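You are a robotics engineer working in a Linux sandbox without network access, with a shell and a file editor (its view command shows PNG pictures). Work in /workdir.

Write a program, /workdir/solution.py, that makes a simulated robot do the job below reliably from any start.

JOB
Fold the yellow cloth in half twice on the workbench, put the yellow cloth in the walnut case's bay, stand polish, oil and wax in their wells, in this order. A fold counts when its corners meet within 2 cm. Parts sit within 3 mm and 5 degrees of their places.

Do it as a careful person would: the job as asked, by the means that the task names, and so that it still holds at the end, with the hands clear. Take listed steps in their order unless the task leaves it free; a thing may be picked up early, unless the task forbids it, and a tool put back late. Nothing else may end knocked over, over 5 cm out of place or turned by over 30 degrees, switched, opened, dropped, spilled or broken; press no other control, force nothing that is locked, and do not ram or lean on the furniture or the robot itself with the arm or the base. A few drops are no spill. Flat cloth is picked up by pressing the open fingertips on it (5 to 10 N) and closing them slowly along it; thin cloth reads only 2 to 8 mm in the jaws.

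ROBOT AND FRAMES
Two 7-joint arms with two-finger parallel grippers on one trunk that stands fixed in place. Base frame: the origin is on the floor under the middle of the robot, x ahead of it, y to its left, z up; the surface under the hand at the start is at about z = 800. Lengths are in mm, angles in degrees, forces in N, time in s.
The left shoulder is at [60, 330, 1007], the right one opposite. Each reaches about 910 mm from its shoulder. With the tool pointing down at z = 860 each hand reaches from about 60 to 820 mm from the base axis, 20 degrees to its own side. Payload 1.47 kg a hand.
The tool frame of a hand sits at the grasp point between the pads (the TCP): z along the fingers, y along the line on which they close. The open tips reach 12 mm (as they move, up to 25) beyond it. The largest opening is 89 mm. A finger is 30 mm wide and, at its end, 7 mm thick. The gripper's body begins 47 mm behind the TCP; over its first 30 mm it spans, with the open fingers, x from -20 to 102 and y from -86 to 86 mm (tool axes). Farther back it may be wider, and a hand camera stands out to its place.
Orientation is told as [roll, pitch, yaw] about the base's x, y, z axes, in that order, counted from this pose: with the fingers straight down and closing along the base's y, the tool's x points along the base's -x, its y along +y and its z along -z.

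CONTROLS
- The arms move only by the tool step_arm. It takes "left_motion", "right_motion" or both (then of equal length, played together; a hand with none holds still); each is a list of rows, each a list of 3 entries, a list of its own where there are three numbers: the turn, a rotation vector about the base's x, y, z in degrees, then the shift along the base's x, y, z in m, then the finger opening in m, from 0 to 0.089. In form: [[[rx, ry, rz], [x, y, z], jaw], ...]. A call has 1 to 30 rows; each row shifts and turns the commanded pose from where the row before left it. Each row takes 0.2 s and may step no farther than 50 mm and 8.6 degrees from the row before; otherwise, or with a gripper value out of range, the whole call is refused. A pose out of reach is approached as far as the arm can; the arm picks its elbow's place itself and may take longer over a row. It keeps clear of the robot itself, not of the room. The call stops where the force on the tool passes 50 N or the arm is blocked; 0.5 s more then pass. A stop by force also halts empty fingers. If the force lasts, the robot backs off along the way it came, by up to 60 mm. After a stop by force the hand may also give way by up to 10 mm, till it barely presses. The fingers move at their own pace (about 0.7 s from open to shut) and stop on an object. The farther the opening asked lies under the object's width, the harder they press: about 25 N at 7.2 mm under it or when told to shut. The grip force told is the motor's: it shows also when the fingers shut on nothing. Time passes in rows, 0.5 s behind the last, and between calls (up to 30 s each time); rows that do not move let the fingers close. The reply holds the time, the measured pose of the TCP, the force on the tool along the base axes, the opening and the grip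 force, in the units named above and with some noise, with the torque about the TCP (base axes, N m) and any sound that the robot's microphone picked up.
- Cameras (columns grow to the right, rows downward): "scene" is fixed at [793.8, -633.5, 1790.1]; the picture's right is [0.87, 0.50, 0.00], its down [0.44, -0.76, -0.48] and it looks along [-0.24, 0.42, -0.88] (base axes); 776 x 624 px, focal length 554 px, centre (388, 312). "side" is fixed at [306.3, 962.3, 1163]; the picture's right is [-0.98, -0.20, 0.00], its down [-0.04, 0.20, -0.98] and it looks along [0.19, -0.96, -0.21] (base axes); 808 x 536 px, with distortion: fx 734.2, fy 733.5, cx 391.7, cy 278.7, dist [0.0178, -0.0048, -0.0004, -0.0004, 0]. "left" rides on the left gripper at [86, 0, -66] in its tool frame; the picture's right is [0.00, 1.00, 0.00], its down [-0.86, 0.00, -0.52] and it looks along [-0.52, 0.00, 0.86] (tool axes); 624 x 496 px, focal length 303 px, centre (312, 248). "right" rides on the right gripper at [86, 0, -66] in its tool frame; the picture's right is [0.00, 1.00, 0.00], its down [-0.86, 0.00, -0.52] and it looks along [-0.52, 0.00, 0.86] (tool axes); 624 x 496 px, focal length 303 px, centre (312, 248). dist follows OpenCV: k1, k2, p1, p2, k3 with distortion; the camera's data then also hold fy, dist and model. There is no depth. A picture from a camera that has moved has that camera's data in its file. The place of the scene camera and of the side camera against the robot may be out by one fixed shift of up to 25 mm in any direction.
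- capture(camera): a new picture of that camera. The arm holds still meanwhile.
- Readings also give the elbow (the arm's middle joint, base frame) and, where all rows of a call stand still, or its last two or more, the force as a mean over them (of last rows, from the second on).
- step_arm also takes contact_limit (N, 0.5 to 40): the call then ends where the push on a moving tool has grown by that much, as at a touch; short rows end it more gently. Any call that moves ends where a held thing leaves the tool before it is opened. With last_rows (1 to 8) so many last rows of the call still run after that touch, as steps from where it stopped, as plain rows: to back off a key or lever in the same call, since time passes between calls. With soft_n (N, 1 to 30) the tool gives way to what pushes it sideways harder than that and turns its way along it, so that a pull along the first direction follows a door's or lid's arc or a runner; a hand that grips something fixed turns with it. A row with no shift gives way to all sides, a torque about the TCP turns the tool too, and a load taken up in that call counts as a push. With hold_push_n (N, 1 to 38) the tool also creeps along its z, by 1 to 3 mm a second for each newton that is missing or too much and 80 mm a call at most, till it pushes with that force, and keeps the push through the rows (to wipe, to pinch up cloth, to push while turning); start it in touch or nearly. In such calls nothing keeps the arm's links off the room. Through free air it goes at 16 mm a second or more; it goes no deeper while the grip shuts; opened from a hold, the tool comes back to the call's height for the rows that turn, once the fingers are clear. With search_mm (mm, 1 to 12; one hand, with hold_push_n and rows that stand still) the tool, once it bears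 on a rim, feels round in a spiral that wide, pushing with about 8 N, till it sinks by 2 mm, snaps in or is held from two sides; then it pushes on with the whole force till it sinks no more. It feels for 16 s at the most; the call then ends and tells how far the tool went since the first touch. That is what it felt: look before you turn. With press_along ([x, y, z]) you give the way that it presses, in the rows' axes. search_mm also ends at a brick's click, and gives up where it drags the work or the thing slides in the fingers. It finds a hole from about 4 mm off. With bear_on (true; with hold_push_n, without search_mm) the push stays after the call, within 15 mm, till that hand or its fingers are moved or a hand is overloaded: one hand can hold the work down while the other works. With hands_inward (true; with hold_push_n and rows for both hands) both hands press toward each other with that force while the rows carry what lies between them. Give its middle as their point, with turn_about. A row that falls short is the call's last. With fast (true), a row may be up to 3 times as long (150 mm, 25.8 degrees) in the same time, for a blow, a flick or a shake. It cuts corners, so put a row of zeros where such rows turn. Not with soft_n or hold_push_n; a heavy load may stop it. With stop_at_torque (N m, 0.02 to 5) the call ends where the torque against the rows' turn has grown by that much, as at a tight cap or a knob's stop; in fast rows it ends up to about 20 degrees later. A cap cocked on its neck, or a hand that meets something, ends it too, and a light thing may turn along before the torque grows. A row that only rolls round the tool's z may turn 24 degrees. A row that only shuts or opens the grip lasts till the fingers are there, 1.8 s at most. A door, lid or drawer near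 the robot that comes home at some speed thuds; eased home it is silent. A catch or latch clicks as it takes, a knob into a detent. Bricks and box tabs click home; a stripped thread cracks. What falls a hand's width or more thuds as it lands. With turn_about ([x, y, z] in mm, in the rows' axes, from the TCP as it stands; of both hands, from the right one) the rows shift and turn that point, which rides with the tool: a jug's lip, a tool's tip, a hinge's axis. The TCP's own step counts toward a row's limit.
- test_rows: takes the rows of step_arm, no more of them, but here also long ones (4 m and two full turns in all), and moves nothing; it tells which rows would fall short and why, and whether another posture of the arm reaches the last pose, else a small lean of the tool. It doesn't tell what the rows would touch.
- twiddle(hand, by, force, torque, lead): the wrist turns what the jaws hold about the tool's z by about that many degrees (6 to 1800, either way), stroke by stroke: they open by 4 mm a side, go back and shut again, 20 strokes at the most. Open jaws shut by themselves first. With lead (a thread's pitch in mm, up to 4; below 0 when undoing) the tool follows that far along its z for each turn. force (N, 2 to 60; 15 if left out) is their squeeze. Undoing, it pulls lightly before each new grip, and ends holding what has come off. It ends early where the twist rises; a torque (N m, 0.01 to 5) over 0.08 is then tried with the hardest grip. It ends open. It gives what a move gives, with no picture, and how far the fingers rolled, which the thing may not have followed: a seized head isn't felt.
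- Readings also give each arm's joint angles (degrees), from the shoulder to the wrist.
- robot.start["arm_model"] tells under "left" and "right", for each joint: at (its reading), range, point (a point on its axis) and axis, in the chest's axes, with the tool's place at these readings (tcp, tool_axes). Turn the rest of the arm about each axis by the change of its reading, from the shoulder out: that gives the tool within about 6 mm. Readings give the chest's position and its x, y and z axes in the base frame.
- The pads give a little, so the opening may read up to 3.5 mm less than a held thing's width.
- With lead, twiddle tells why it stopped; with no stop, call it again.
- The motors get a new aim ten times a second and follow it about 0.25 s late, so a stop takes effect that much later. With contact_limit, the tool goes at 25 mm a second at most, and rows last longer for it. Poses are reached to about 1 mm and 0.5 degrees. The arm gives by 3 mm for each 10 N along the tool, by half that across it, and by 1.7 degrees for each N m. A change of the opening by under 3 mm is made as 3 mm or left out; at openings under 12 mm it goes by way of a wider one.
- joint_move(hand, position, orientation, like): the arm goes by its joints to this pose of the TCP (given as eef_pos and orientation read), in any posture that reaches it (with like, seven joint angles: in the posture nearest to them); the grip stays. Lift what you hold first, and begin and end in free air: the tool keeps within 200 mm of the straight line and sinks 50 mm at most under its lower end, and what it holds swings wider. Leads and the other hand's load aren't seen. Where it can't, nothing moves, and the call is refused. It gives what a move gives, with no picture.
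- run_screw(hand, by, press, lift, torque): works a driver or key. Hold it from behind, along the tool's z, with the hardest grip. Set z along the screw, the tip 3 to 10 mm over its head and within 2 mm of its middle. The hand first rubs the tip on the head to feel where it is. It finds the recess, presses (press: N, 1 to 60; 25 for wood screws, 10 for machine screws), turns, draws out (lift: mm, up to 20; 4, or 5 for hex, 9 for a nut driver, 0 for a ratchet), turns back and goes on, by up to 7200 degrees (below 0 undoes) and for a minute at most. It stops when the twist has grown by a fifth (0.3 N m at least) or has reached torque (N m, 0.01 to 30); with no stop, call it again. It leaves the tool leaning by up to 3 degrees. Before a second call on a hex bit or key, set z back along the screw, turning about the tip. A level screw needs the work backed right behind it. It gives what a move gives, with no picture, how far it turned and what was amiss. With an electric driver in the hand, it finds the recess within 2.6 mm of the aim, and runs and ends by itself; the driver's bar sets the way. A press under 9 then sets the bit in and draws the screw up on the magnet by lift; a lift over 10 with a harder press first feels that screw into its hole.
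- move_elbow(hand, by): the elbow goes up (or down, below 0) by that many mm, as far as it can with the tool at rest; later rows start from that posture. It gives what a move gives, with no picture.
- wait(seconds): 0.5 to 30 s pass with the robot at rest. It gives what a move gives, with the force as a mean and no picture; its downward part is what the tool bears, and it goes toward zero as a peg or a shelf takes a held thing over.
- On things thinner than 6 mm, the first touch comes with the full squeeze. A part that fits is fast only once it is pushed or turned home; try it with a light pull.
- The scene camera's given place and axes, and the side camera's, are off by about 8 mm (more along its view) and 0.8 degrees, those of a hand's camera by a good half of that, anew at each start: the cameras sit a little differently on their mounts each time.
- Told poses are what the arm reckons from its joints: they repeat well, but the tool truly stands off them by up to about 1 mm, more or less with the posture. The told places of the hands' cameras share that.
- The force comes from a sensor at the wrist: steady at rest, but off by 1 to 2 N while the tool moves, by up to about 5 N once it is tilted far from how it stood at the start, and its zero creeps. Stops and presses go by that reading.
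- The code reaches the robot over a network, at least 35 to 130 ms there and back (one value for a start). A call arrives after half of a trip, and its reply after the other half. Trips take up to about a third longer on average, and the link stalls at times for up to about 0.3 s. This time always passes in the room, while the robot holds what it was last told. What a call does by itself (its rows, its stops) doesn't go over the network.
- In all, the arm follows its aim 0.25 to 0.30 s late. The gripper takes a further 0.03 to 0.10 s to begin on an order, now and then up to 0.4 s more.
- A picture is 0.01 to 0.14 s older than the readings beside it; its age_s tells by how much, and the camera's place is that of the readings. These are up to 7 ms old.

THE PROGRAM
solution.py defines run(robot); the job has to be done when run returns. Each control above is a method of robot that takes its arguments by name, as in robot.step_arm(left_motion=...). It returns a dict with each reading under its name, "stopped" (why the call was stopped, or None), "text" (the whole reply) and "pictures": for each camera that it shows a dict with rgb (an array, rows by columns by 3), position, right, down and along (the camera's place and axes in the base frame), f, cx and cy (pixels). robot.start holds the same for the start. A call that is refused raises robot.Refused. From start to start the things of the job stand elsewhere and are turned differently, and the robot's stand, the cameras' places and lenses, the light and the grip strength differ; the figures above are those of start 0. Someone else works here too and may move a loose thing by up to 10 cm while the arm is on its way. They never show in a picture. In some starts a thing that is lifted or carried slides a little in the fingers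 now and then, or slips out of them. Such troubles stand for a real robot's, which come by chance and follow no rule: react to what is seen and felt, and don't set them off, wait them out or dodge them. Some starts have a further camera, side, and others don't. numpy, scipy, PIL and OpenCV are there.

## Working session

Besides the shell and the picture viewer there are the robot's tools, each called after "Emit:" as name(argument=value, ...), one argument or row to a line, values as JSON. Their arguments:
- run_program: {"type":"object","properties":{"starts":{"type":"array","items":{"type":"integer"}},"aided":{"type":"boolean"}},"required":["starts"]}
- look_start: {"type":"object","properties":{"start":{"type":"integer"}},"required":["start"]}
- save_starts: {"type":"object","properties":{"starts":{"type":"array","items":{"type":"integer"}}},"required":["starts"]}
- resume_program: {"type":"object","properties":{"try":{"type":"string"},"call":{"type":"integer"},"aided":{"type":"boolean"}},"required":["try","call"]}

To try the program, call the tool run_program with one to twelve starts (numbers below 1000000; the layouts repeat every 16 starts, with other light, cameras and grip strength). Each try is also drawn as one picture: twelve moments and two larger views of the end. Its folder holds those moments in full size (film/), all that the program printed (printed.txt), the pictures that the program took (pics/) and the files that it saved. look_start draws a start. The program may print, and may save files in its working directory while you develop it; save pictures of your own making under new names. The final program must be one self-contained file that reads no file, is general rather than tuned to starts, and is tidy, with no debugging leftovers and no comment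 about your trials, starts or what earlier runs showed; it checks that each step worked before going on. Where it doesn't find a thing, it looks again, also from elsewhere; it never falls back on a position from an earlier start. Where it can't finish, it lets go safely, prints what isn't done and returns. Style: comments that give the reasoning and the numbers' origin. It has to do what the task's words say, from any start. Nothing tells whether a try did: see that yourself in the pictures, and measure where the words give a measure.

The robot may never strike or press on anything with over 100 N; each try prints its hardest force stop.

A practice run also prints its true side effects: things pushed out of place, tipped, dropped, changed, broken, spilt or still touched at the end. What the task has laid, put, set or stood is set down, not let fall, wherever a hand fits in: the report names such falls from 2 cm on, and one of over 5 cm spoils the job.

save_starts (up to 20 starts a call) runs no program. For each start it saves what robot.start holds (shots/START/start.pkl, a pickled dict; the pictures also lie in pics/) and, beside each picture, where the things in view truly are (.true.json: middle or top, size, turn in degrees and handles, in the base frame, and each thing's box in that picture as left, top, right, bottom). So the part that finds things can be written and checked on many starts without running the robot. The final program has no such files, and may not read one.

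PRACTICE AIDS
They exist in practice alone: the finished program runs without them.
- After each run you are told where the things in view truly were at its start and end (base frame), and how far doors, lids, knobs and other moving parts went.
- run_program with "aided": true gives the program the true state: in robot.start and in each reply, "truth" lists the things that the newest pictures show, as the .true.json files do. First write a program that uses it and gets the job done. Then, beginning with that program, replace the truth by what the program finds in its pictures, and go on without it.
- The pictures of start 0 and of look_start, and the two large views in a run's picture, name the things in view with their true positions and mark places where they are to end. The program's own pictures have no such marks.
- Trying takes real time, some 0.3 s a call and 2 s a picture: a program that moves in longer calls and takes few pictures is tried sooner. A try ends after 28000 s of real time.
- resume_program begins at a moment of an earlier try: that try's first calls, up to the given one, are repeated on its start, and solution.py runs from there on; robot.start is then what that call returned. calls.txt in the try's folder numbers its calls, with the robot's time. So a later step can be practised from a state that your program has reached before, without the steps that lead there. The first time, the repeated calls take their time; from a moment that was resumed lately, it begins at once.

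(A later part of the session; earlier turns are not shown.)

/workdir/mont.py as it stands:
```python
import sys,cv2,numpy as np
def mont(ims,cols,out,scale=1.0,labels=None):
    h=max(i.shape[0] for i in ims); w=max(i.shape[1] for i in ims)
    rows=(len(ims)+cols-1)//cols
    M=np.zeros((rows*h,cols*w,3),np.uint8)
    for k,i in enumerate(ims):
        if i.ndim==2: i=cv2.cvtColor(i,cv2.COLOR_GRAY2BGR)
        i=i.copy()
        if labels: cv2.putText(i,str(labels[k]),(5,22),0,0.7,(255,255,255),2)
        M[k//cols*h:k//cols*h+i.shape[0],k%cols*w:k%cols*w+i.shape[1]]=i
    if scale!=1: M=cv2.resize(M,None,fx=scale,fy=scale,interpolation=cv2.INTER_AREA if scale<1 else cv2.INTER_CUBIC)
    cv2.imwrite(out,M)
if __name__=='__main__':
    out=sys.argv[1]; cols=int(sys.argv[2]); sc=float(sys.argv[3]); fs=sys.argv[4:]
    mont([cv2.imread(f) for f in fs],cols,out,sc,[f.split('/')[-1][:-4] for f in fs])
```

Emit:
run_program(
  starts=[0,3,5,7,9,10],
  aided=true,
)

```text
start 0: the program ran to its end; ended at 25 s after 17 calls; force stops 0; side effects: ck cloth is still touched; picture: runs/003_start0/film.png
truly, at the start (base frame, mm): yellow cloth middle [577.0, 200.0, 822.0], its own corners [[623.0, 234.0, 801.0], [542.0, 296.0, 801.0], [626.0, 258.0, 815.0], [552.0, 113.0, 805.0]], 21% lying open; workbench top [460.0, -80.0, 802.0], turned -90.0 degrees; walnut case's bay top [559.0, -274.0, 812.0], turned -92.0 degrees; walnut case middle [558.0, -314.0, 818.0], turned -92.0 degrees; guitar polish bottle middle [623.0, -512.0, 854.0], turned -89.0 degrees; fretboard oil bottle middle [548.0, -509.0, 846.0], turned -86.0 degrees; fret wax tin middle [473.0, -506.0, 822.0], turned -92.0 degrees; long hex key middle [699.0, -505.0, 814.0], turned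 -14.0 degrees; steel threaded insert middle [704.0, -370.0, 810.0], turned -72.0 degrees; black neck bolt middle [743.0, 19.0, 840.0], turned -100.0 degrees; cardboard sheet middle [622.0, -236.0, 802.0], turned -92.0 degrees; mahogany trial block middle [743.0, 19.0, 818.0], turned -100.0 degrees; brass threaded insert middle [737.0, -286.0, 810.0], turned -72.0 degrees; plywood board middle [628.0, -851.0, 977.0], turned -90.0 degrees; drill chuck middle [650.0, -850.0, 1132.0], turned to -0.2 degrees (shut 0.0, open 360.0); grip mat middle [635.0, -865.0, 972.0], its own corners [[502.0, -660.0, 972.0], [502.0, -1061.0, 972.0], [710.0, -1073.0, 972.0], [800.0, -660.0, 972.0]], 100% lying open
truly, at the end (base frame, mm): yellow cloth middle [444.0, 159.0, 1133.0], its own corners [[408.0, 154.0, 1124.0], [437.0, 139.0, 1226.0], [546.0, 116.0, 1041.0], [439.0, 176.0, 963.0]], 12% lying open; workbench top [460.0, -80.0, 802.0], turned -90.0 degrees; walnut case's bay top [559.0, -274.0, 812.0], turned -92.0 degrees; walnut case middle [558.0, -314.0, 818.0], turned -92.0 degrees; guitar polish bottle middle [623.0, -512.0, 854.0], turned -89.0 degrees; fretboard oil bottle middle [548.0, -509.0, 846.0], turned -86.0 degrees; fret wax tin middle [473.0, -506.0, 822.0], turned -92.0 degrees; cardboard sheet middle [622.0, -236.0, 802.0], turned -92.0 degrees; black neck bolt middle [743.0, 19.0, 840.0], turned -100.0 degrees; pencil middle [762.0, -152.0, 808.0], turned -84.0 degrees; mahogany trial block middle [743.0, 19.0, 818.0], turned -100.0 degrees; brass threaded insert middle [737.0, -286.0, 810.0], turned -72.0 degrees; steel threaded insert middle [704.0, -370.0, 810.0], turned -72.0 degrees
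truly, parts that move: drill chuck turns from 0 (shut) to 360 (open) degrees: -0.2 at the start, -0.2 to -0.2 on the way, -0.2 at the end
on the tool changed by as much as was asked; the commanded pose now lies on the row's line, as far along as the tool got stopped in row 1 (left hand): the force on the tool changed by as much as was asked; the commanded pose now lies on the row's line, as far along as the tool got
t=13.9 (43.7s) l [550.7, 275.4, 827.6] e[ 1.7 -0.6  0.6] [0.0, -0.4, 19.9] F[-0.5, -0.7, 6.7] w6.5 g5 | 
   cap left [[627, 240, 801], [536, 296, 801], [625, 270, 809], [555, 112, 804]] 0.22 850.0
t=17.2 (22.7s) l [448.1, 149.7, 1275.7] e[-1.9 -0.3 -4.3] [0.0, 0.3, 0.4] F[-0.2, 0.1, -0.1] w2.7 g25 | r [449.7, -120.5, 1020.3] e[-0.3 -0.5  0.3] [0.3, -60.0, 89.8] F[0.1, -0.2, -0.4] w88.7 g0 | 
time: 17.2
left_eef_pos: [448.1, 149.7, 1275.7]
left_orientation: [0.0, 0.3, 0.4]
left_force: [-0.2, 0.1, -0.1]
left_wrist_torque: [-0.02, -0.03, 0.02]
left_gripper_width: 2.7
left_grasp_force: 25.3
left_joint angles: [7.5, 7.8, 21.1, 54.1, -3.0, 118.9, -152.6]
left_elbow: [145.0, 300.1, 1290.9]
right_eef_pos: [449.7, -120.5, 1020.3]
right_orientation: [0.3, -60.0, 89.8]
right_force: [0.1, -0.2, -0.4]
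right_wrist_torque: [0.07, -0.01, 0.0]
right_gripper_width: 88.7
right_grasp_force: 0.1
right_joint angles: [-22.9, -11.5, 23.6, 134.4, 68.5, 76.1, 59.0]
right_elbow: [57.9, -305.9, 1304.0]
left joints allow a turn about the tool's z of: [20.0, -330.0]
right joints allow a turn about the tool's z of: [110.0, -230.0]
chest position: [0.0, 0.0, 1007.0]
chest axes: [[1.0, 0.0, 0.0], [0.0, 1.0, 0.0], [0.0, 0.0, 1.0]]
t=18.6 (6.8s) l [448.4, 150.0, 1275.6] e[-1.6  0.  -4.4] [0.0, 0.3, 0.4] F[-0.2, 0.0, 0.1] w2.7 g25 | 
   cap right [[481, 175, 1125], [449, 167, 1227], [349, 106, 1044], [477, 138, 964]] 0.12 1272.0
t=20.7 (10.2s) l [448.4, 149.9, 1275.4] e[-1.6 -0.1 -4.6] [0.1, 0.3, 45.0] F[-0.3, -0.1, -0.1] w2.7 g25 | 
   cap right [[456, 185, 1124], [437, 163, 1227], [394, 56, 1042], [475, 163, 964]] 0.12 1272.0
t=22.6 (9.3s) l [448.6, 150.0, 1275.8] e[-1.4  0.  -4.2] [0.1, 0.3, 90.1] F[0.1, -0.4, 0.1] w2.7 g25 | 
   cap right [[427, 181, 1124], [432, 150, 1227], [474, 45, 1042], [453, 179, 963]] 0.12 1272.0
t=24.6 (10.6s) l [448.5, 150.2, 1275.4] e[-1.5  0.2 -4.6] [-0.3, 0.3, 135.2] F[-0.4, -0.1, -0.2] w2.7 g25 | 
   cap right [[412, 157, 1124], [437, 139, 1226], [541, 92, 1043], [430, 174, 963]] 0.12 1272.0
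   cap side [[409, 152, 1125], [437, 139, 1226], [542, 106, 1041], [430, 171, 962]] 0.12 1272.0
   cap scene [[408, 152, 1125], [437, 139, 1226], [545, 115, 1041], [436, 174, 963]] 0.12 1272.0

start 3: the program ran to its end; ended at 27 s after 17 calls; force stops 0; side effects: ck cloth is still touched; picture: runs/003_start3/film.png
truly, at the start (base frame, mm): yellow cloth middle [605.0, 319.0, 820.0], its own corners [[644.0, 340.0, 801.0], [573.0, 413.0, 801.0], [623.0, 360.0, 827.0], [622.0, 197.0, 804.0]], 23% lying open; workbench top [460.0, 20.0, 802.0], turned -90.0 degrees; walnut case's bay top [579.0, -184.0, 812.0], turned -90.0 degrees; walnut case middle [579.0, -224.0, 818.0], turned -90.0 degrees; guitar polish bottle middle [653.0, -419.0, 854.0], turned -86.0 degrees; fretboard oil bottle middle [578.0, -420.0, 846.0], turned -83.0 degrees; fret wax tin middle [503.0, -420.0, 822.0], turned -90.0 degrees; plywood board middle [628.0, -751.0, 977.0], turned -91.0 degrees; grip mat middle [635.0, -765.0, 972.0], its own corners [[502.0, -560.0, 972.0], [502.0, -961.0, 972.0], [710.0, -974.0, 972.0], [800.0, -560.0, 972.0]], 100% lying open; drill chuck middle [650.0, -750.0, 1132.0], turned to -0.2 degrees (shut 0.0, open 360.0); drill press table middle [645.0, -756.0, 954.0], slid to 0.0 (shut 0.0, open 40.0); drill quill middle [650.0, -750.0, 1240.0], slid to 48.6 (shut 0.0, open 60.0); black neck bolt middle [750.0, 117.0, 840.0], turned -98.0 degrees
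truly, at the end (base frame, mm): yellow cloth middle [448.0, 155.0, 1111.0], its own corners [[461.0, 247.0, 1054.0], [436.0, 138.0, 1236.0], [446.0, 141.0, 1055.0], [435.0, 125.0, 920.0]], 14% lying open; workbench top [460.0, 20.0, 802.0], turned -90.0 degrees; walnut case's bay top [579.0, -184.0, 812.0], turned -90.0 degrees; walnut case middle [579.0, -224.0, 818.0], turned -90.0 degrees; guitar polish bottle middle [653.0, -419.0, 854.0], turned -86.0 degrees; fretboard oil bottle middle [578.0, -420.0, 846.0], turned -83.0 degrees; fret wax tin middle [503.0, -420.0, 822.0], turned -90.0 degrees; cardboard sheet middle [639.0, -144.0, 802.0], turned -89.0 degrees; brass threaded insert middle [757.0, -188.0, 810.0], turned -70.0 degrees; steel threaded insert middle [727.0, -274.0, 810.0], turned -70.0 degrees; pencil middle [776.0, -53.0, 808.0], turned -82.0 degrees; black neck bolt middle [750.0, 117.0, 840.0], turned -98.0 degrees; mahogany trial block middle [750.0, 117.0, 818.0], turned -98.0 degrees
truly, parts that move: drill chuck turns from 0 (shut) to 360 (open) degrees: -0.2 at the start, -0.2 to -0.2 on the way, -0.2 at the end; drill press table slides from 0 (shut) to 40 (open) mm: 0 at the start, 0 to 0 on the way, 0 at the end; drill quill slides from 0 (shut) to 60 (open) mm: 48.6 at the start, 48.6 to 48.6 on the way, 48.6 at the end; right bench drawer slides from 0 (shut) to 340 (open) mm: 0 at the start, 0 to 0 on the way, 0 at the end
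he force on the tool changed by as much as was asked; the commanded pose now lies on the row's line, as far along as the tool got stopped in row 1 (left hand): the force on the tool changed by as much as was asked; the commanded pose now lies on the row's line, as far along as the tool got
t=15.5 (66.6s) l [581.9, 391.5, 827.5] e[ 1.5 -1.6 -0.6] [-0.2, -0.2, 18.5] F[0.2, -0.7, 6.6] w3.1 g4 | 
   cap left [[656, 342, 801], [574, 412, 809], [612, 385, 815], [625, 195, 804]] 0.23 857.0
t=19.7 (23.6s) l [448.0, 151.2, 1275.6] e[-2.   1.2 -4.4] [0.1, 0.3, 0.6] F[0.0, 0.1, -0.4] w2.0 g28 | r [449.5, -120.4, 1019.3] e[-0.5 -0.4 -0.7] [0.1, -60.1, 89.7] F[0.0, 0.0, 0.1] w88.7 g0 | 
time: 19.7
left_eef_pos: [448.0, 151.2, 1275.6]
left_orientation: [0.1, 0.3, 0.6]
left_force: [0.0, 0.1, -0.4]
left_wrist_torque: [-0.02, 0.0, 0.02]
left_gripper_width: 2.0
left_grasp_force: 27.5
left_joint angles: [28.0, 7.3, -3.9, 54.2, 0.6, 118.9, -155.0]
left_elbow: [139.9, 290.9, 1291.0]
right_eef_pos: [449.5, -120.4, 1019.3]
right_orientation: [0.1, -60.1, 89.7]
right_force: [0.0, 0.0, 0.1]
right_wrist_torque: [-0.05, -0.07, -0.04]
right_gripper_width: 88.7
right_grasp_force: 0.0
right_joint angles: [8.3, -10.8, -5.3, 135.2, 65.2, 70.6, 60.7]
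right_elbow: [57.0, -334.9, 1304.9]
left joints allow a turn about the tool's z of: [20.0, -330.0]
right joints allow a turn about the tool's z of: [110.0, -230.0]
chest position: [-0.1, -0.1, 1007.0]
chest axes: [[1.0, 0.0, 0.0], [0.0, 1.0, 0.0], [0.0, 0.0, 1.0]]
t=21.1 (5.0s) l [448.0, 151.2, 1275.5] e[-2.   1.2 -4.5] [0.1, 0.3, 0.6] F[0.0, 0.1, -0.4] w2.0 g28 | 
   cap right [[520, 75, 1057], [447, 174, 1243], [440, 165, 1056], [434, 169, 920]] 0.13 1272.0
t=23.1 (8.3s) l [448.0, 151.2, 1275.7] e[-2.   1.2 -4.3] [0.1, 0.3, 45.1] F[-0.2, 0.0, -0.3] w2.0 g28 | 
   cap right [[555, 141, 1058], [431, 166, 1244], [429, 161, 1058], [420, 157, 920]] 0.13 1272.0
t=25.1 (7.2s) l [448.3, 151.5, 1275.3] e[-1.7  1.5 -4.7] [0.2, 0.3, 90.1] F[0.0, 0.1, -0.1] w2.0 g28 | 
   cap right [[528, 223, 1057], [426, 150, 1241], [436, 151, 1056], [429, 140, 920]] 0.13 1272.0
t=27.0 (6.8s) l [448.3, 151.5, 1275.7] e[-1.7  1.5 -4.3] [0.2, 0.2, 135.2] F[0.1, 0.1, -0.2] w2.0 g28 | 
   cap right [[461, 258, 1058], [436, 138, 1236], [442, 147, 1055], [443, 131, 920]] 0.13 1272.0
   cap side [[462, 251, 1056], [436, 138, 1236], [441, 145, 1055], [441, 128, 920]] 0.13 1272.0
   cap scene [[462, 247, 1055], [436, 138, 1236], [444, 142, 1055], [438, 126, 920]] 0.13 1272.0

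start 5: the program ran to its end; ended at 25 s after 17 calls; force stops 0; side effects: ck cloth is still touched; picture: runs/003_start5/film.png
truly, at the start (base frame, mm): yellow cloth middle [669.0, 200.0, 817.0], its own corners [[698.0, 209.0, 801.0], [650.0, 285.0, 801.0], [712.0, 264.0, 805.0], [630.0, 132.0, 811.0]], 22% lying open; workbench top [510.0, -130.0, 802.0], turned -90.0 degrees; walnut case's bay top [622.0, -310.0, 812.0], turned -91.0 degrees; walnut case middle [621.0, -350.0, 818.0], turned -91.0 degrees; guitar polish bottle middle [692.0, -546.0, 854.0], turned -87.0 degrees; fretboard oil bottle middle [617.0, -545.0, 846.0], turned -84.0 degrees; fret wax tin middle [542.0, -545.0, 822.0], turned -91.0 degrees; cardboard sheet middle [683.0, -271.0, 802.0], turned -90.0 degrees; right bench drawer middle [471.0, -480.0, 678.0], slid to 0.0 (shut 0.0, open 340.0); steel threaded insert middle [769.0, -402.0, 810.0], turned -71.0 degrees; long hex key middle [769.0, -538.0, 814.0], turned -13.0 degrees; brass threaded insert middle [800.0, -317.0, 810.0], turned -71.0 degrees
truly, at the end (base frame, mm): yellow cloth middle [462.0, 157.0, 1166.0], its own corners [[435.0, 187.0, 1187.0], [439.0, 134.0, 1229.0], [480.0, 95.0, 1055.0], [450.0, 131.0, 1013.0]], 7% lying open; workbench top [510.0, -130.0, 802.0], turned -90.0 degrees; walnut case's bay top [622.0, -310.0, 812.0], turned -91.0 degrees; walnut case middle [621.0, -350.0, 818.0], turned -91.0 degrees; guitar polish bottle middle [692.0, -546.0, 854.0], turned -87.0 degrees; fretboard oil bottle middle [617.0, -545.0, 846.0], turned -84.0 degrees; fret wax tin middle [542.0, -545.0, 822.0], turned -91.0 degrees; cardboard sheet middle [683.0, -271.0, 802.0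], turned -90.0 degrees; black neck bolt middle [797.0, -12.0, 840.0], turned -99.0 degrees; left bench drawer middle [472.0, 100.0, 678.0], slid to 0.0 (shut 0.0, open 340.0); mahogany trial block middle [797.0, -12.0, 818.0], turned -99.0 degrees; pencil middle [821.0, -182.0, 808.0], turned -83.0 degrees
truly, parts that move: right bench drawer slides from 0 (shut) to 340 (open) mm: 0 at the start, 0 to 0 on the way, 0 at the end; left bench drawer slides from 0 (shut) to 340 (open) mm: 0 at the start, 0 to 0 on the way, 0 at the end
ol changed by as much as was asked; the commanded pose now lies on the row's line, as far along as the tool got stopped in row 1 (left hand): the force on the tool changed by as much as was asked; the commanded pose now lies on the row's line, as far along as the tool got
t=13.6 (60.4s) l [656.4, 264.3, 834.2] e[1.3 0.  4.5] [-0.2, -0.5, 12.7] F[0.6, -0.1, 7.0] w7.2 g13 | 
   cap left [[698, 211, 801], [646, 266, 800], [724, 275, 801], [626, 139, 816]] 0.21 842.0
t=17.2 (29.9s) l [447.8, 149.8, 1276.0] e[-2.2 -0.2 -4. ] [0.3, 0.3, 0.0] F[-0.3, -0.3, 0.1] w5.2 g7 | r [449.2, -120.0, 1019.4] e[-0.8  0.  -0.6] [-0.8, -59.8, 90.3] F[-0.5, 0.3, 0.1] w88.7 g0 | 
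time: 17.2
left_eef_pos: [447.8, 149.8, 1276.0]
left_orientation: [0.3, 0.3, 0.0]
left_force: [-0.3, -0.3, 0.1]
left_wrist_torque: [0.06, -0.03, 0.01]
left_gripper_width: 5.2
left_grasp_force: 6.8
left_joint angles: [26.8, 7.6, -2.2, 53.6, 0.1, 119.2, -155.3]
left_elbow: [142.0, 291.0, 1290.0]
right_eef_pos: [449.2, -120.0, 1019.4]
right_orientation: [-0.8, -59.8, 90.3]
right_force: [-0.5, 0.3, 0.1]
right_wrist_torque: [-0.02, -0.04, -0.04]
right_gripper_width: 88.7
right_grasp_force: 0.0
right_joint angles: [-23.4, -12.2, 24.3, 135.1, 69.1, 75.5, 58.6]
right_elbow: [54.9, -304.0, 1303.0]
left joints allow a turn about the tool's z of: [20.0, -330.0]
right joints allow a turn about the tool's z of: [110.0, -230.0]
chest position: [0.1, 0.1, 1006.8]
chest axes: [[1.0, 0.0, 0.0001], [0.0, 1.0, 0.0], [-0.0001, 0.0, 1.0]]
t=18.7 (6.4s) l [448.3, 149.7, 1275.6] e[-1.7 -0.3 -4.4] [0.3, 0.5, 0.0] F[0.2, -0.2, -0.1] w5.2 g7 | 
   cap right [[485, 131, 1189], [446, 166, 1231], [385, 162, 1055], [443, 168, 1016]] 0.07 1274.0
t=20.8 (10.9s) l [448.2, 149.6, 1275.3] e[-1.8 -0.4 -4.7] [0.4, 0.4, 44.8] F[-0.2, -0.3, -0.2] w4.9 g7 | 
   cap right [[487, 162, 1189], [434, 159, 1231], [396, 119, 1055], [432, 150, 1014]] 0.07 1274.0
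t=22.8 (10.7s) l [449.1, 150.1, 1275.5] e[-0.9  0.1 -4.5] [0.0, 0.4, 89.7] F[-0.3, -0.2, -0.2] w4.9 g7 | 
   cap right [[467, 185, 1188], [433, 145, 1230], [432, 90, 1056], [437, 135, 1014]] 0.07 1274.0
t=24.8 (11.9s) l [449.0, 149.9, 1275.1] e[-1.  -0.1 -4.9] [0.1, 0.3, 134.8] F[-0.1, -0.3, -0.2] w4.9 g6 | 
   cap right [[435, 186, 1187], [439, 134, 1229], [479, 92, 1056], [452, 131, 1013]] 0.07 1273.0
   cap side [[435, 187, 1187], [439, 134, 1229], [479, 94, 1056], [450, 129, 1014]] 0.06 1273.0
   cap scene [[435, 187, 1187], [439, 134, 1229], [480, 95, 1055], [449, 130, 1014]] 0.07 1273.0

start 7: the program ran to its end; ended at 26 s after 17 calls; force stops 0; side effects: ck cloth is still touched; picture: runs/003_start7/film.png
truly, at the start (base frame, mm): yellow cloth middle [602.0, 224.0, 819.0], its own corners [[644.0, 247.0, 801.0], [580.0, 339.0, 801.0], [634.0, 304.0, 816.0], [589.0, 79.0, 804.0]], 26% lying open; workbench top [510.0, -80.0, 802.0], turned -90.0 degrees; walnut case's bay top [617.0, -268.0, 812.0], turned -91.0 degrees; walnut case middle [617.0, -308.0, 818.0], turned -91.0 degrees; guitar polish bottle middle [687.0, -504.0, 854.0], turned -87.0 degrees; fretboard oil bottle middle [612.0, -503.0, 846.0], turned -84.0 degrees; fret wax tin middle [537.0, -502.0, 822.0], turned -91.0 degrees; black neck bolt middle [794.0, 30.0, 840.0], turned -99.0 degrees
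truly, at the end (base frame, mm): yellow cloth middle [440.0, 155.0, 1096.0], its own corners [[431.0, 225.0, 1034.0], [429.0, 143.0, 1220.0], [448.0, 56.0, 1036.0], [398.0, 143.0, 912.0]], 13% lying open; workbench top [510.0, -80.0, 802.0], turned -90.0 degrees; walnut case's bay top [617.0, -268.0, 812.0], turned -91.0 degrees; walnut case middle [617.0, -308.0, 818.0], turned -91.0 degrees; guitar polish bottle middle [687.0, -504.0, 854.0], turned -87.0 degrees; fretboard oil bottle middle [612.0, -503.0, 846.0], turned -84.0 degrees; fret wax tin middle [537.0, -502.0, 822.0], turned -91.0 degrees; cardboard sheet middle [679.0, -229.0, 802.0], turned -90.0 degrees; black neck bolt middle [794.0, 30.0, 840.0], turned -99.0 degrees; pencil middle [817.0, -140.0, 808.0], turned -83.0 degrees; mahogany trial block middle [794.0, 30.0, 818.0], turned -99.0 degrees; brass threaded insert middle [795.0, -275.0, 810.0], turned -71.0 degrees; left bench drawer middle [472.0, 150.0, 678.0], slid to 0.0 (shut 0.0, open 340.0); steel threaded insert middle [764.0, -360.0, 810.0], turned -71.0 degrees
truly, parts that move: left bench drawer slides from 0 (shut) to 340 (open) mm: 0 at the start, 0 to 0 on the way, 0 at the end; vise jaw slides from 0 (shut) to 90 (open) mm: 80 at the start, 80 to 80 on the way, 80 at the end
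e force on the tool changed by as much as was asked; the commanded pose now lies on the row's line, as far along as the tool got stopped in row 1 (left hand): the force on the tool changed by as much as was asked; the commanded pose now lies on the row's line, as far along as the tool got
t=14.5 (42.8s) l [585.5, 317.3, 827.7] e[ 1.  -0.2  0.2] [-0.1, -0.4, 11.0] F[0.0, -0.4, 6.4] w2.0 g26 | 
   cap left [[643, 255, 801], [589, 355, 801], [630, 320, 808], [589, 82, 804]] 0.29 849.0
t=18.8 (25.4s) l [448.9, 150.0, 1275.6] e[-1.1  0.  -4.4] [0.1, 0.5, 0.0] F[0.4, 0.1, -0.2] w2.0 g27 | r [449.1, -119.6, 1019.4] e[-0.9  0.4 -0.6] [-0.3, -59.8, 90.4] F[2.0, -1.1, -1.9] w88.8 g0 | 
time: 18.8
left_eef_pos: [448.9, 150.0, 1275.6]
left_orientation: [0.1, 0.5, 0.0]
left_force: [0.4, 0.1, -0.2]
left_wrist_torque: [-0.02, 0.06, 0.02]
left_gripper_width: 2.0
left_grasp_force: 26.7
left_joint angles: [15.7, 8.0, 11.2, 53.3, -1.7, 119.4, -154.1]
left_elbow: [146.0, 295.2, 1290.0]
right_eef_pos: [449.1, -119.6, 1019.4]
right_orientation: [-0.3, -59.8, 90.4]
right_force: [2.0, -1.1, -1.9]
right_wrist_torque: [0.36, 0.16, 0.21]
right_gripper_width: 88.8
right_grasp_force: 0.2
right_joint angles: [4.7, -10.8, -1.7, 135.1, 65.3, 71.2, 60.5]
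right_elbow: [57.0, -332.0, 1305.1]
left joints allow a turn about the tool's z of: [20.0, -330.0]
right joints allow a turn about the tool's z of: [110.0, -230.0]
chest position: [-0.1, -0.0, 1007.1]
chest axes: [[1.0, 0.0, 0.0], [0.0, 1.0, 0.0], [0.0, 0.0, 1.0]]
t=20.2 (5.1s) l [448.9, 150.0, 1275.6] e[-1.1  0.  -4.4] [0.1, 0.5, 0.0] F[0.5, 0.1, -0.2] w2.0 g26 | 
   cap right [[530, 117, 1034], [458, 173, 1222], [367, 207, 1034], [474, 198, 913]] 0.14 1261.0
t=22.1 (7.3s) l [449.1, 149.8, 1275.2] e[-0.9 -0.2 -4.8] [0.2, 0.5, 44.7] F[0.5, -0.2, -0.2] w2.0 g26 | 
   cap right [[522, 167, 1032], [441, 169, 1219], [363, 154, 1033], [450, 202, 911]] 0.13 1261.0
t=23.9 (7.5s) l [449.3, 150.0, 1275.3] e[-0.7  0.  -4.7] [0.2, 0.4, 89.9] F[0.2, 0.0, -0.2] w2.0 g26 | 
   cap right [[489, 216, 1033], [431, 159, 1219], [386, 95, 1033], [413, 182, 911]] 0.13 1261.0
t=25.8 (7.0s) l [449.2, 150.0, 1275.9] e[-0.8  0.  -4.1] [0.2, 0.3, 134.6] F[0.3, 0.3, 0.0] w2.0 g26 | 
   cap right [[435, 226, 1034], [429, 143, 1220], [438, 67, 1035], [399, 147, 912]] 0.13 1261.0
   cap side [[434, 225, 1034], [429, 143, 1220], [440, 64, 1035], [398, 146, 912]] 0.13 1261.0
   cap scene [[432, 225, 1034], [429, 143, 1220], [446, 58, 1036], [398, 144, 912]] 0.13 1261.0

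start 9: the program ran to its end; ended at 27 s after 17 calls; force stops 0; side effects: ck cloth is still touched; picture: runs/003_start9/film.png
truly, at the start (base frame, mm): yellow cloth middle [680.0, 196.0, 823.0], its own corners [[731.0, 216.0, 801.0], [656.0, 312.0, 801.0], [735.0, 246.0, 824.0], [640.0, 72.0, 805.0]], 21% lying open; workbench top [560.0, -130.0, 802.0], turned -90.0 degrees; walnut case's bay top [659.0, -322.0, 812.0], turned -92.0 degrees; walnut case middle [657.0, -362.0, 818.0], turned -92.0 degrees; guitar polish bottle middle [724.0, -559.0, 854.0], turned -88.0 degrees; fretboard oil bottle middle [649.0, -557.0, 846.0], turned -85.0 degrees; fret wax tin middle [574.0, -555.0, 822.0], turned -92.0 degrees
truly, at the end (base frame, mm): yellow cloth middle [433.0, 170.0, 1092.0], its own corners [[440.0, 150.0, 1033.0], [429.0, 144.0, 1215.0], [464.0, 108.0, 998.0], [454.0, 225.0, 916.0]], 16% lying open; workbench top [560.0, -130.0, 802.0], turned -90.0 degrees; walnut case's bay top [659.0, -322.0, 812.0], turned -92.0 degrees; walnut case middle [657.0, -362.0, 818.0], turned -92.0 degrees; guitar polish bottle middle [724.0, -559.0, 854.0], turned -88.0 degrees; fretboard oil bottle middle [649.0, -557.0, 846.0], turned -85.0 degrees; fret wax tin middle [574.0, -555.0, 822.0], turned -92.0 degrees; cardboard sheet middle [721.0, -284.0, 802.0], turned -91.0 degrees; black neck bolt middle [841.0, -28.0, 840.0], turned -100.0 degrees; mahogany trial block middle [841.0, -28.0, 818.0], turned -100.0 degrees
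truly, parts that move: vise jaw slides from 0 (shut) to 90 (open) mm: 80 at the start, 80 to 80 on the way, 80 at the end
the force on the tool changed by as much as was asked; the commanded pose now lies on the row's line, as far along as the tool got stopped in row 1 (left hand): the force on the tool changed by as much as was asked; the commanded pose now lies on the row's line, as far along as the tool got
t=15.5 (46.5s) l [662.4, 289.7, 827.8] e[ 0.9 -0.5  0.5] [-0.2, -0.4, 11.5] F[-0.3, -0.8, 7.0] w2.0 g11 | 
   cap left [[730, 213, 801], [656, 328, 805], [719, 264, 828], [643, 72, 805]] 0.23 851.0
t=19.6 (21.7s) l [447.1, 151.1, 1274.9] e[-2.9  1.1 -5.1] [0.2, 0.5, 0.4] F[0.3, -0.3, -0.5] w2.0 g11 | r [450.2, -118.7, 1020.1] e[0.2 1.3 0.1] [-0.1, -60.0, 90.0] F[0.0, 0.0, -0.2] w88.8 g0 | 
time: 19.6
left_eef_pos: [447.1, 151.1, 1274.9]
left_orientation: [0.2, 0.5, 0.4]
left_force: [0.3, -0.3, -0.5]
left_wrist_torque: [0.04, 0.05, 0.01]
left_gripper_width: 2.0
left_grasp_force: 10.8
left_joint angles: [11.8, 7.3, 15.7, 54.5, -2.2, 118.9, -153.3]
left_elbow: [143.0, 297.9, 1290.8]
right_eef_pos: [450.2, -118.7, 1020.1]
right_orientation: [-0.1, -60.0, 90.0]
right_force: [0.0, 0.0, -0.2]
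right_wrist_torque: [0.03, 0.0, 0.01]
right_gripper_width: 88.8
right_grasp_force: 0.2
right_joint angles: [33.3, -12.4, -28.2, 135.5, 61.9, 66.2, 62.7]
right_elbow: [59.1, -359.9, 1303.0]
left joints allow a turn about the tool's z of: [20.0, -330.0]
right joints allow a turn about the tool's z of: [110.0, -240.0]
chest position: [0.0, 0.1, 1007.0]
chest axes: [[1.0, 0.0, 0.0], [0.0, 1.0, 0.0], [0.0, 0.0, 1.0]]
t=21.0 (5.8s) l [447.2, 151.1, 1274.8] e[-2.8  1.1 -5.2] [0.1, 0.5, 0.4] F[-0.1, -0.1, -0.5] w2.0 g10 | 
   cap right [[446, 160, 1036], [454, 168, 1214], [402, 159, 998], [499, 104, 915]] 0.15 1261.0
t=22.8 (7.1s) l [447.6, 151.0, 1275.7] e[-2.4  1.  -4.3] [0.2, 0.5, 44.9] F[0.0, -0.1, -0.5] w2.0 g11 | 
   cap right [[456, 151, 1036], [442, 168, 1214], [410, 120, 999], [518, 162, 916]] 0.15 1262.0
t=24.7 (6.9s) l [447.3, 150.7, 1275.5] e[-2.7  0.7 -4.5] [0.3, 0.5, 90.0] F[0.1, 0.0, -0.2] w2.0 g11 | 
   cap right [[452, 156, 1035], [431, 158, 1214], [442, 103, 999], [492, 204, 915]] 0.15 1262.0
t=26.6 (6.8s) l [447.2, 150.7, 1275.3] e[-2.8  0.7 -4.7] [0.3, 0.5, 135.0] F[0.1, -0.4, -0.5] w2.0 g11 | 
   cap right [[447, 160, 1035], [430, 145, 1214], [476, 111, 999], [444, 220, 915]] 0.15 1261.0
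   cap side [[447, 154, 1035], [430, 145, 1215], [471, 109, 999], [449, 224, 916]] 0.15 1261.0
   cap scene [[443, 151, 1034], [429, 144, 1215], [466, 108, 998], [453, 226, 916]] 0.16 1261.0

start 10: the program ran to its end; ended at 22 s after 17 calls; force stops 0; side effects: ck cloth is still touched; picture: runs/003_start10/film.png
truly, at the start (base frame, mm): yellow cloth middle [561.0, 266.0, 823.0], its own corners [[610.0, 275.0, 801.0], [569.0, 387.0, 801.0], [623.0, 303.0, 808.0], [513.0, 222.0, 801.0]], 22% lying open; workbench top [460.0, -30.0, 802.0], turned -90.0 degrees; walnut case's bay top [572.0, -240.0, 812.0], turned -90.0 degrees; walnut case middle [572.0, -280.0, 818.0], turned -90.0 degrees; guitar polish bottle middle [645.0, -475.0, 854.0], turned -87.0 degrees; fretboard oil bottle middle [570.0, -475.0, 846.0], turned -84.0 degrees; fret wax tin middle [495.0, -475.0, 822.0], turned -90.0 degrees; black neck bolt middle [747.0, 59.0, 840.0], turned -98.0 degrees; drill chuck middle [650.0, -800.0, 1132.0], turned to -0.2 degrees (shut 0.0, open 360.0); plywood board middle [628.0, -801.0, 977.0], turned -91.0 degrees; mahogany trial block middle [747.0, 59.0, 818.0], turned -98.0 degrees; cardboard sheet middle [634.0, -200.0, 802.0], turned -90.0 degrees; grip mat middle [635.0, -815.0, 972.0], its own corners [[502.0, -610.0, 972.0], [502.0, -1011.0, 972.0], [710.0, -1024.0, 972.0], [800.0, -610.0, 972.0]], 100% lying open; drill quill middle [650.0, -800.0, 1240.0], slid to 48.6 (shut 0.0, open 60.0); drill press table middle [645.0, -806.0, 954.0], slid to 0.0 (shut 0.0, open 40.0); pencil middle [771.0, -111.0, 808.0], turned -82.0 degrees
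truly, at the end (base frame, mm): yellow cloth middle [437.0, 163.0, 1095.0], its own corners [[433.0, 124.0, 1042.0], [443.0, 133.0, 1226.0], [520.0, 146.0, 1024.0], [447.0, 222.0, 909.0]], 16% lying open; workbench top [460.0, -30.0, 802.0], turned -90.0 degrees; walnut case's bay top [572.0, -240.0, 812.0], turned -90.0 degrees; walnut case middle [572.0, -280.0, 818.0], turned -90.0 degrees; guitar polish bottle middle [645.0, -475.0, 854.0], turned -87.0 degrees; fretboard oil bottle middle [570.0, -475.0, 846.0], turned -84.0 degrees; fret wax tin middle [495.0, -475.0, 822.0], turned -90.0 degrees; cardboard sheet middle [634.0, -200.0, 802.0], turned -90.0 degrees; pencil middle [771.0, -111.0, 808.0], turned -82.0 degrees; brass threaded insert middle [750.0, -246.0, 810.0], turned -70.0 degrees; black neck bolt middle [747.0, 59.0, 840.0], turned -98.0 degrees; steel threaded insert middle [720.0, -330.0, 810.0], turned -70.0 degrees; mahogany trial block middle [747.0, 59.0, 818.0], turned -98.0 degrees
truly, parts that move: drill chuck turns from 0 (shut) to 360 (open) degrees: -0.2 at the start, -0.2 to -0.2 on the way, -0.2 at the end; drill quill slides from 0 (shut) to 60 (open) mm: 48.6 at the start, 48.6 to 48.6 on the way, 48.6 at the end; drill press table slides from 0 (shut) to 40 (open) mm: 0 at the start, 0 to 0 on the way, 0 at the end; right bench drawer slides from 0 (shut) to 340 (open) mm: 0 at the start, 0 to 0 on the way, 0 at the end
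ol changed by as much as was asked; the commanded pose now lies on the row's line, as far along as the tool got stopped in row 1 (left hand): the force on the tool changed by as much as was asked; the commanded pose now lies on the row's line, as far along as the tool got
t=10.8 (26.4s) l [569.0, 364.3, 826.6] e[0.5 0.  0.3] [0.0, -0.6, -4.0] F[-0.5, -0.2, 7.7] w1.9 g28 | 
   cap left [[608, 275, 801], [568, 394, 801], [625, 320, 811], [512, 225, 801]] 0.22 856.0
t=14.2 (19.2s) l [448.9, 150.7, 1276.6] e[-1.1  0.7 -3.4] [0.1, 0.7, 0.1] F[0.4, 0.8, 0.6] w1.9 g28 | r [450.4, -120.6, 1020.4] e[ 0.4 -0.6  0.4] [-0.1, -59.9, 90.1] F[-0.8, 0.1, -0.2] w88.8 g0 | 
time: 14.2
left_eef_pos: [448.9, 150.7, 1276.6]
left_orientation: [0.1, 0.7, 0.1]
left_force: [0.4, 0.8, 0.6]
left_wrist_torque: [-0.11, 0.05, -0.01]
left_gripper_width: 1.9
left_grasp_force: 27.6
left_joint angles: [-108.1, -15.2, 113.0, 51.9, 16.5, 121.7, -165.6]
left_elbow: [135.9, 252.8, 1284.0]
right_eef_pos: [450.4, -120.6, 1020.4]
right_orientation: [-0.1, -59.9, 90.1]
right_force: [-0.8, 0.1, -0.2]
right_wrist_torque: [0.03, -0.07, -0.09]
right_gripper_width: 88.8
right_grasp_force: 0.0
right_joint angles: [-9.8, -10.8, 11.5, 134.6, 66.9, 73.7, 59.7]
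right_elbow: [58.0, -319.0, 1304.1]
left joints allow a turn about the tool's z of: [10.0, -360.0]
right joints allow a turn about the tool's z of: [110.0, -230.0]
chest position: [-0.1, 0.0, 1007.1]
chest axes: [[1.0, -0.0001, 0.0], [0.0001, 1.0, 0.0], [0.0, 0.0, 1.0]]
t=15.6 (6.9s) l [449.1, 150.9, 1276.6] e[-0.9  0.9 -3.4] [-0.1, 0.7, 0.1] F[0.2, -0.1, 0.2] w1.9 g28 | 
   cap right [[450, 189, 1038], [443, 167, 1226], [398, 93, 1026], [481, 138, 904]] 0.16 1266.0
t=17.5 (7.6s) l [449.4, 150.9, 1276.7] e[-0.6  0.9 -3.3] [-0.1, 0.7, 45.1] F[0.1, 0.2, -0.3] w1.9 g28 | 
   cap right [[425, 204, 1040], [434, 156, 1225], [444, 77, 1025], [506, 143, 906]] 0.18 1266.0
t=19.4 (7.8s) l [449.4, 151.2, 1276.6] e[-0.6  1.2 -3.4] [-0.1, 0.6, 90.2] F[-0.2, -0.1, 0.0] w1.9 g28 | 
   cap right [[415, 149, 1041], [433, 144, 1225], [500, 95, 1024], [498, 194, 908]] 0.17 1267.0
t=21.3 (7.9s) l [449.3, 150.5, 1276.8] e[-0.7  0.5 -3.2] [-0.2, 0.7, 135.1] F[0.2, -0.1, 0.2] w1.9 g28 | 
   cap right [[432, 125, 1042], [443, 133, 1226], [517, 143, 1023], [450, 220, 909]] 0.16 1267.0
   cap side [[431, 124, 1042], [443, 133, 1226], [518, 143, 1023], [450, 221, 909]] 0.16 1267.0
   cap scene [[432, 124, 1042], [443, 133, 1226], [520, 145, 1024], [448, 222, 909]] 0.16 1267.0
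```

```bash
cd /workdir; python3 -c "
from mont import *
import glob
ims=[];lab=[]
for s in [0,3,5,7,9,10]:
    fs=sorted(glob.glob(f'runs/003_start{s}/pics/*_right.png'))[1:]
    for f in fs: ims.append(cv2.imread(f)[::-1,::-1][0:440,190:440]); lab.append(s)
mont(ims,8,'v/a.png',0.95,lab)
ims=[]
for s in [0,7,10]:
    ims+= [cv2.imread(f) for f in sorted(glob.glob(f'runs/003_start{s}/pics/*_left.png'))[1:]]
mont(ims,2,'v/b.png',0.7)
"; head -12 runs/003_start7/printed.txt | cut -c1-220
```

```text
t=3.8 (4.5s) l [583.9, 317.3, 899.7] e[-0.2 -0.1 -0.3] [0.0, -0.2, 10.9] F[0.2, 0.3, 0.1] w43.6 g0 | r [429.6, -200.5, 1100.0] e[-0.4 -0.5  0. ] [-0.1, 0.1, 60.2] F[-0.3, 0.1, 0.2] w88.8 g0 | 
   cap left [[644, 247, 801], [580, 339, 801], [634, 304, 816], [589, 79, 804]] 0.26 855.0
t=4.9 (3.6s) l [584.3, 317.5, 835.2] e[0.2 0.1 0.2] [0.0, -0.1, 10.9] F[0.2, 0.1, 0.2] w43.6 g0 | 
t=6.2 (8.5s) l [584.5, 317.5, 827.5] e[ 0.4  0.1 22.5] [-0.1, -0.2, 10.9] F[0.3, -0.4, 1.7] w44.0 g1 | stopped in row 1 (left hand): the force on the tool changed by as much as was asked; the commanded pose now lies on t
t=14.5 (42.8s) l [585.5, 317.3, 827.7] e[ 1.  -0.2  0.2] [-0.1, -0.4, 11.0] F[0.0, -0.4, 6.4] w2.0 g26 | 
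   cap left [[643, 255, 801], [589, 355, 801], [630, 320, 808], [589, 82, 804]] 0.29 849.0
t=18.8 (25.4s) l [448.9, 150.0, 1275.6] e[-1.1  0.  -4.4] [0.1, 0.5, 0.0] F[0.4, 0.1, -0.2] w2.0 g27 | r [449.1, -119.6, 1019.4] e[-0.9  0.4 -0.6] [-0.3, -59.8, 90.4] F[2.0, -1.1, -1.9] w88.8 g0 | 
time: 18.8
left_eef_pos: [448.9, 150.0, 1275.6]
left_orientation: [0.1, 0.5, 0.0]
left_force: [0.4, 0.1, -0.2]
left_wrist_torque: [-0.02, 0.06, 0.02]
```

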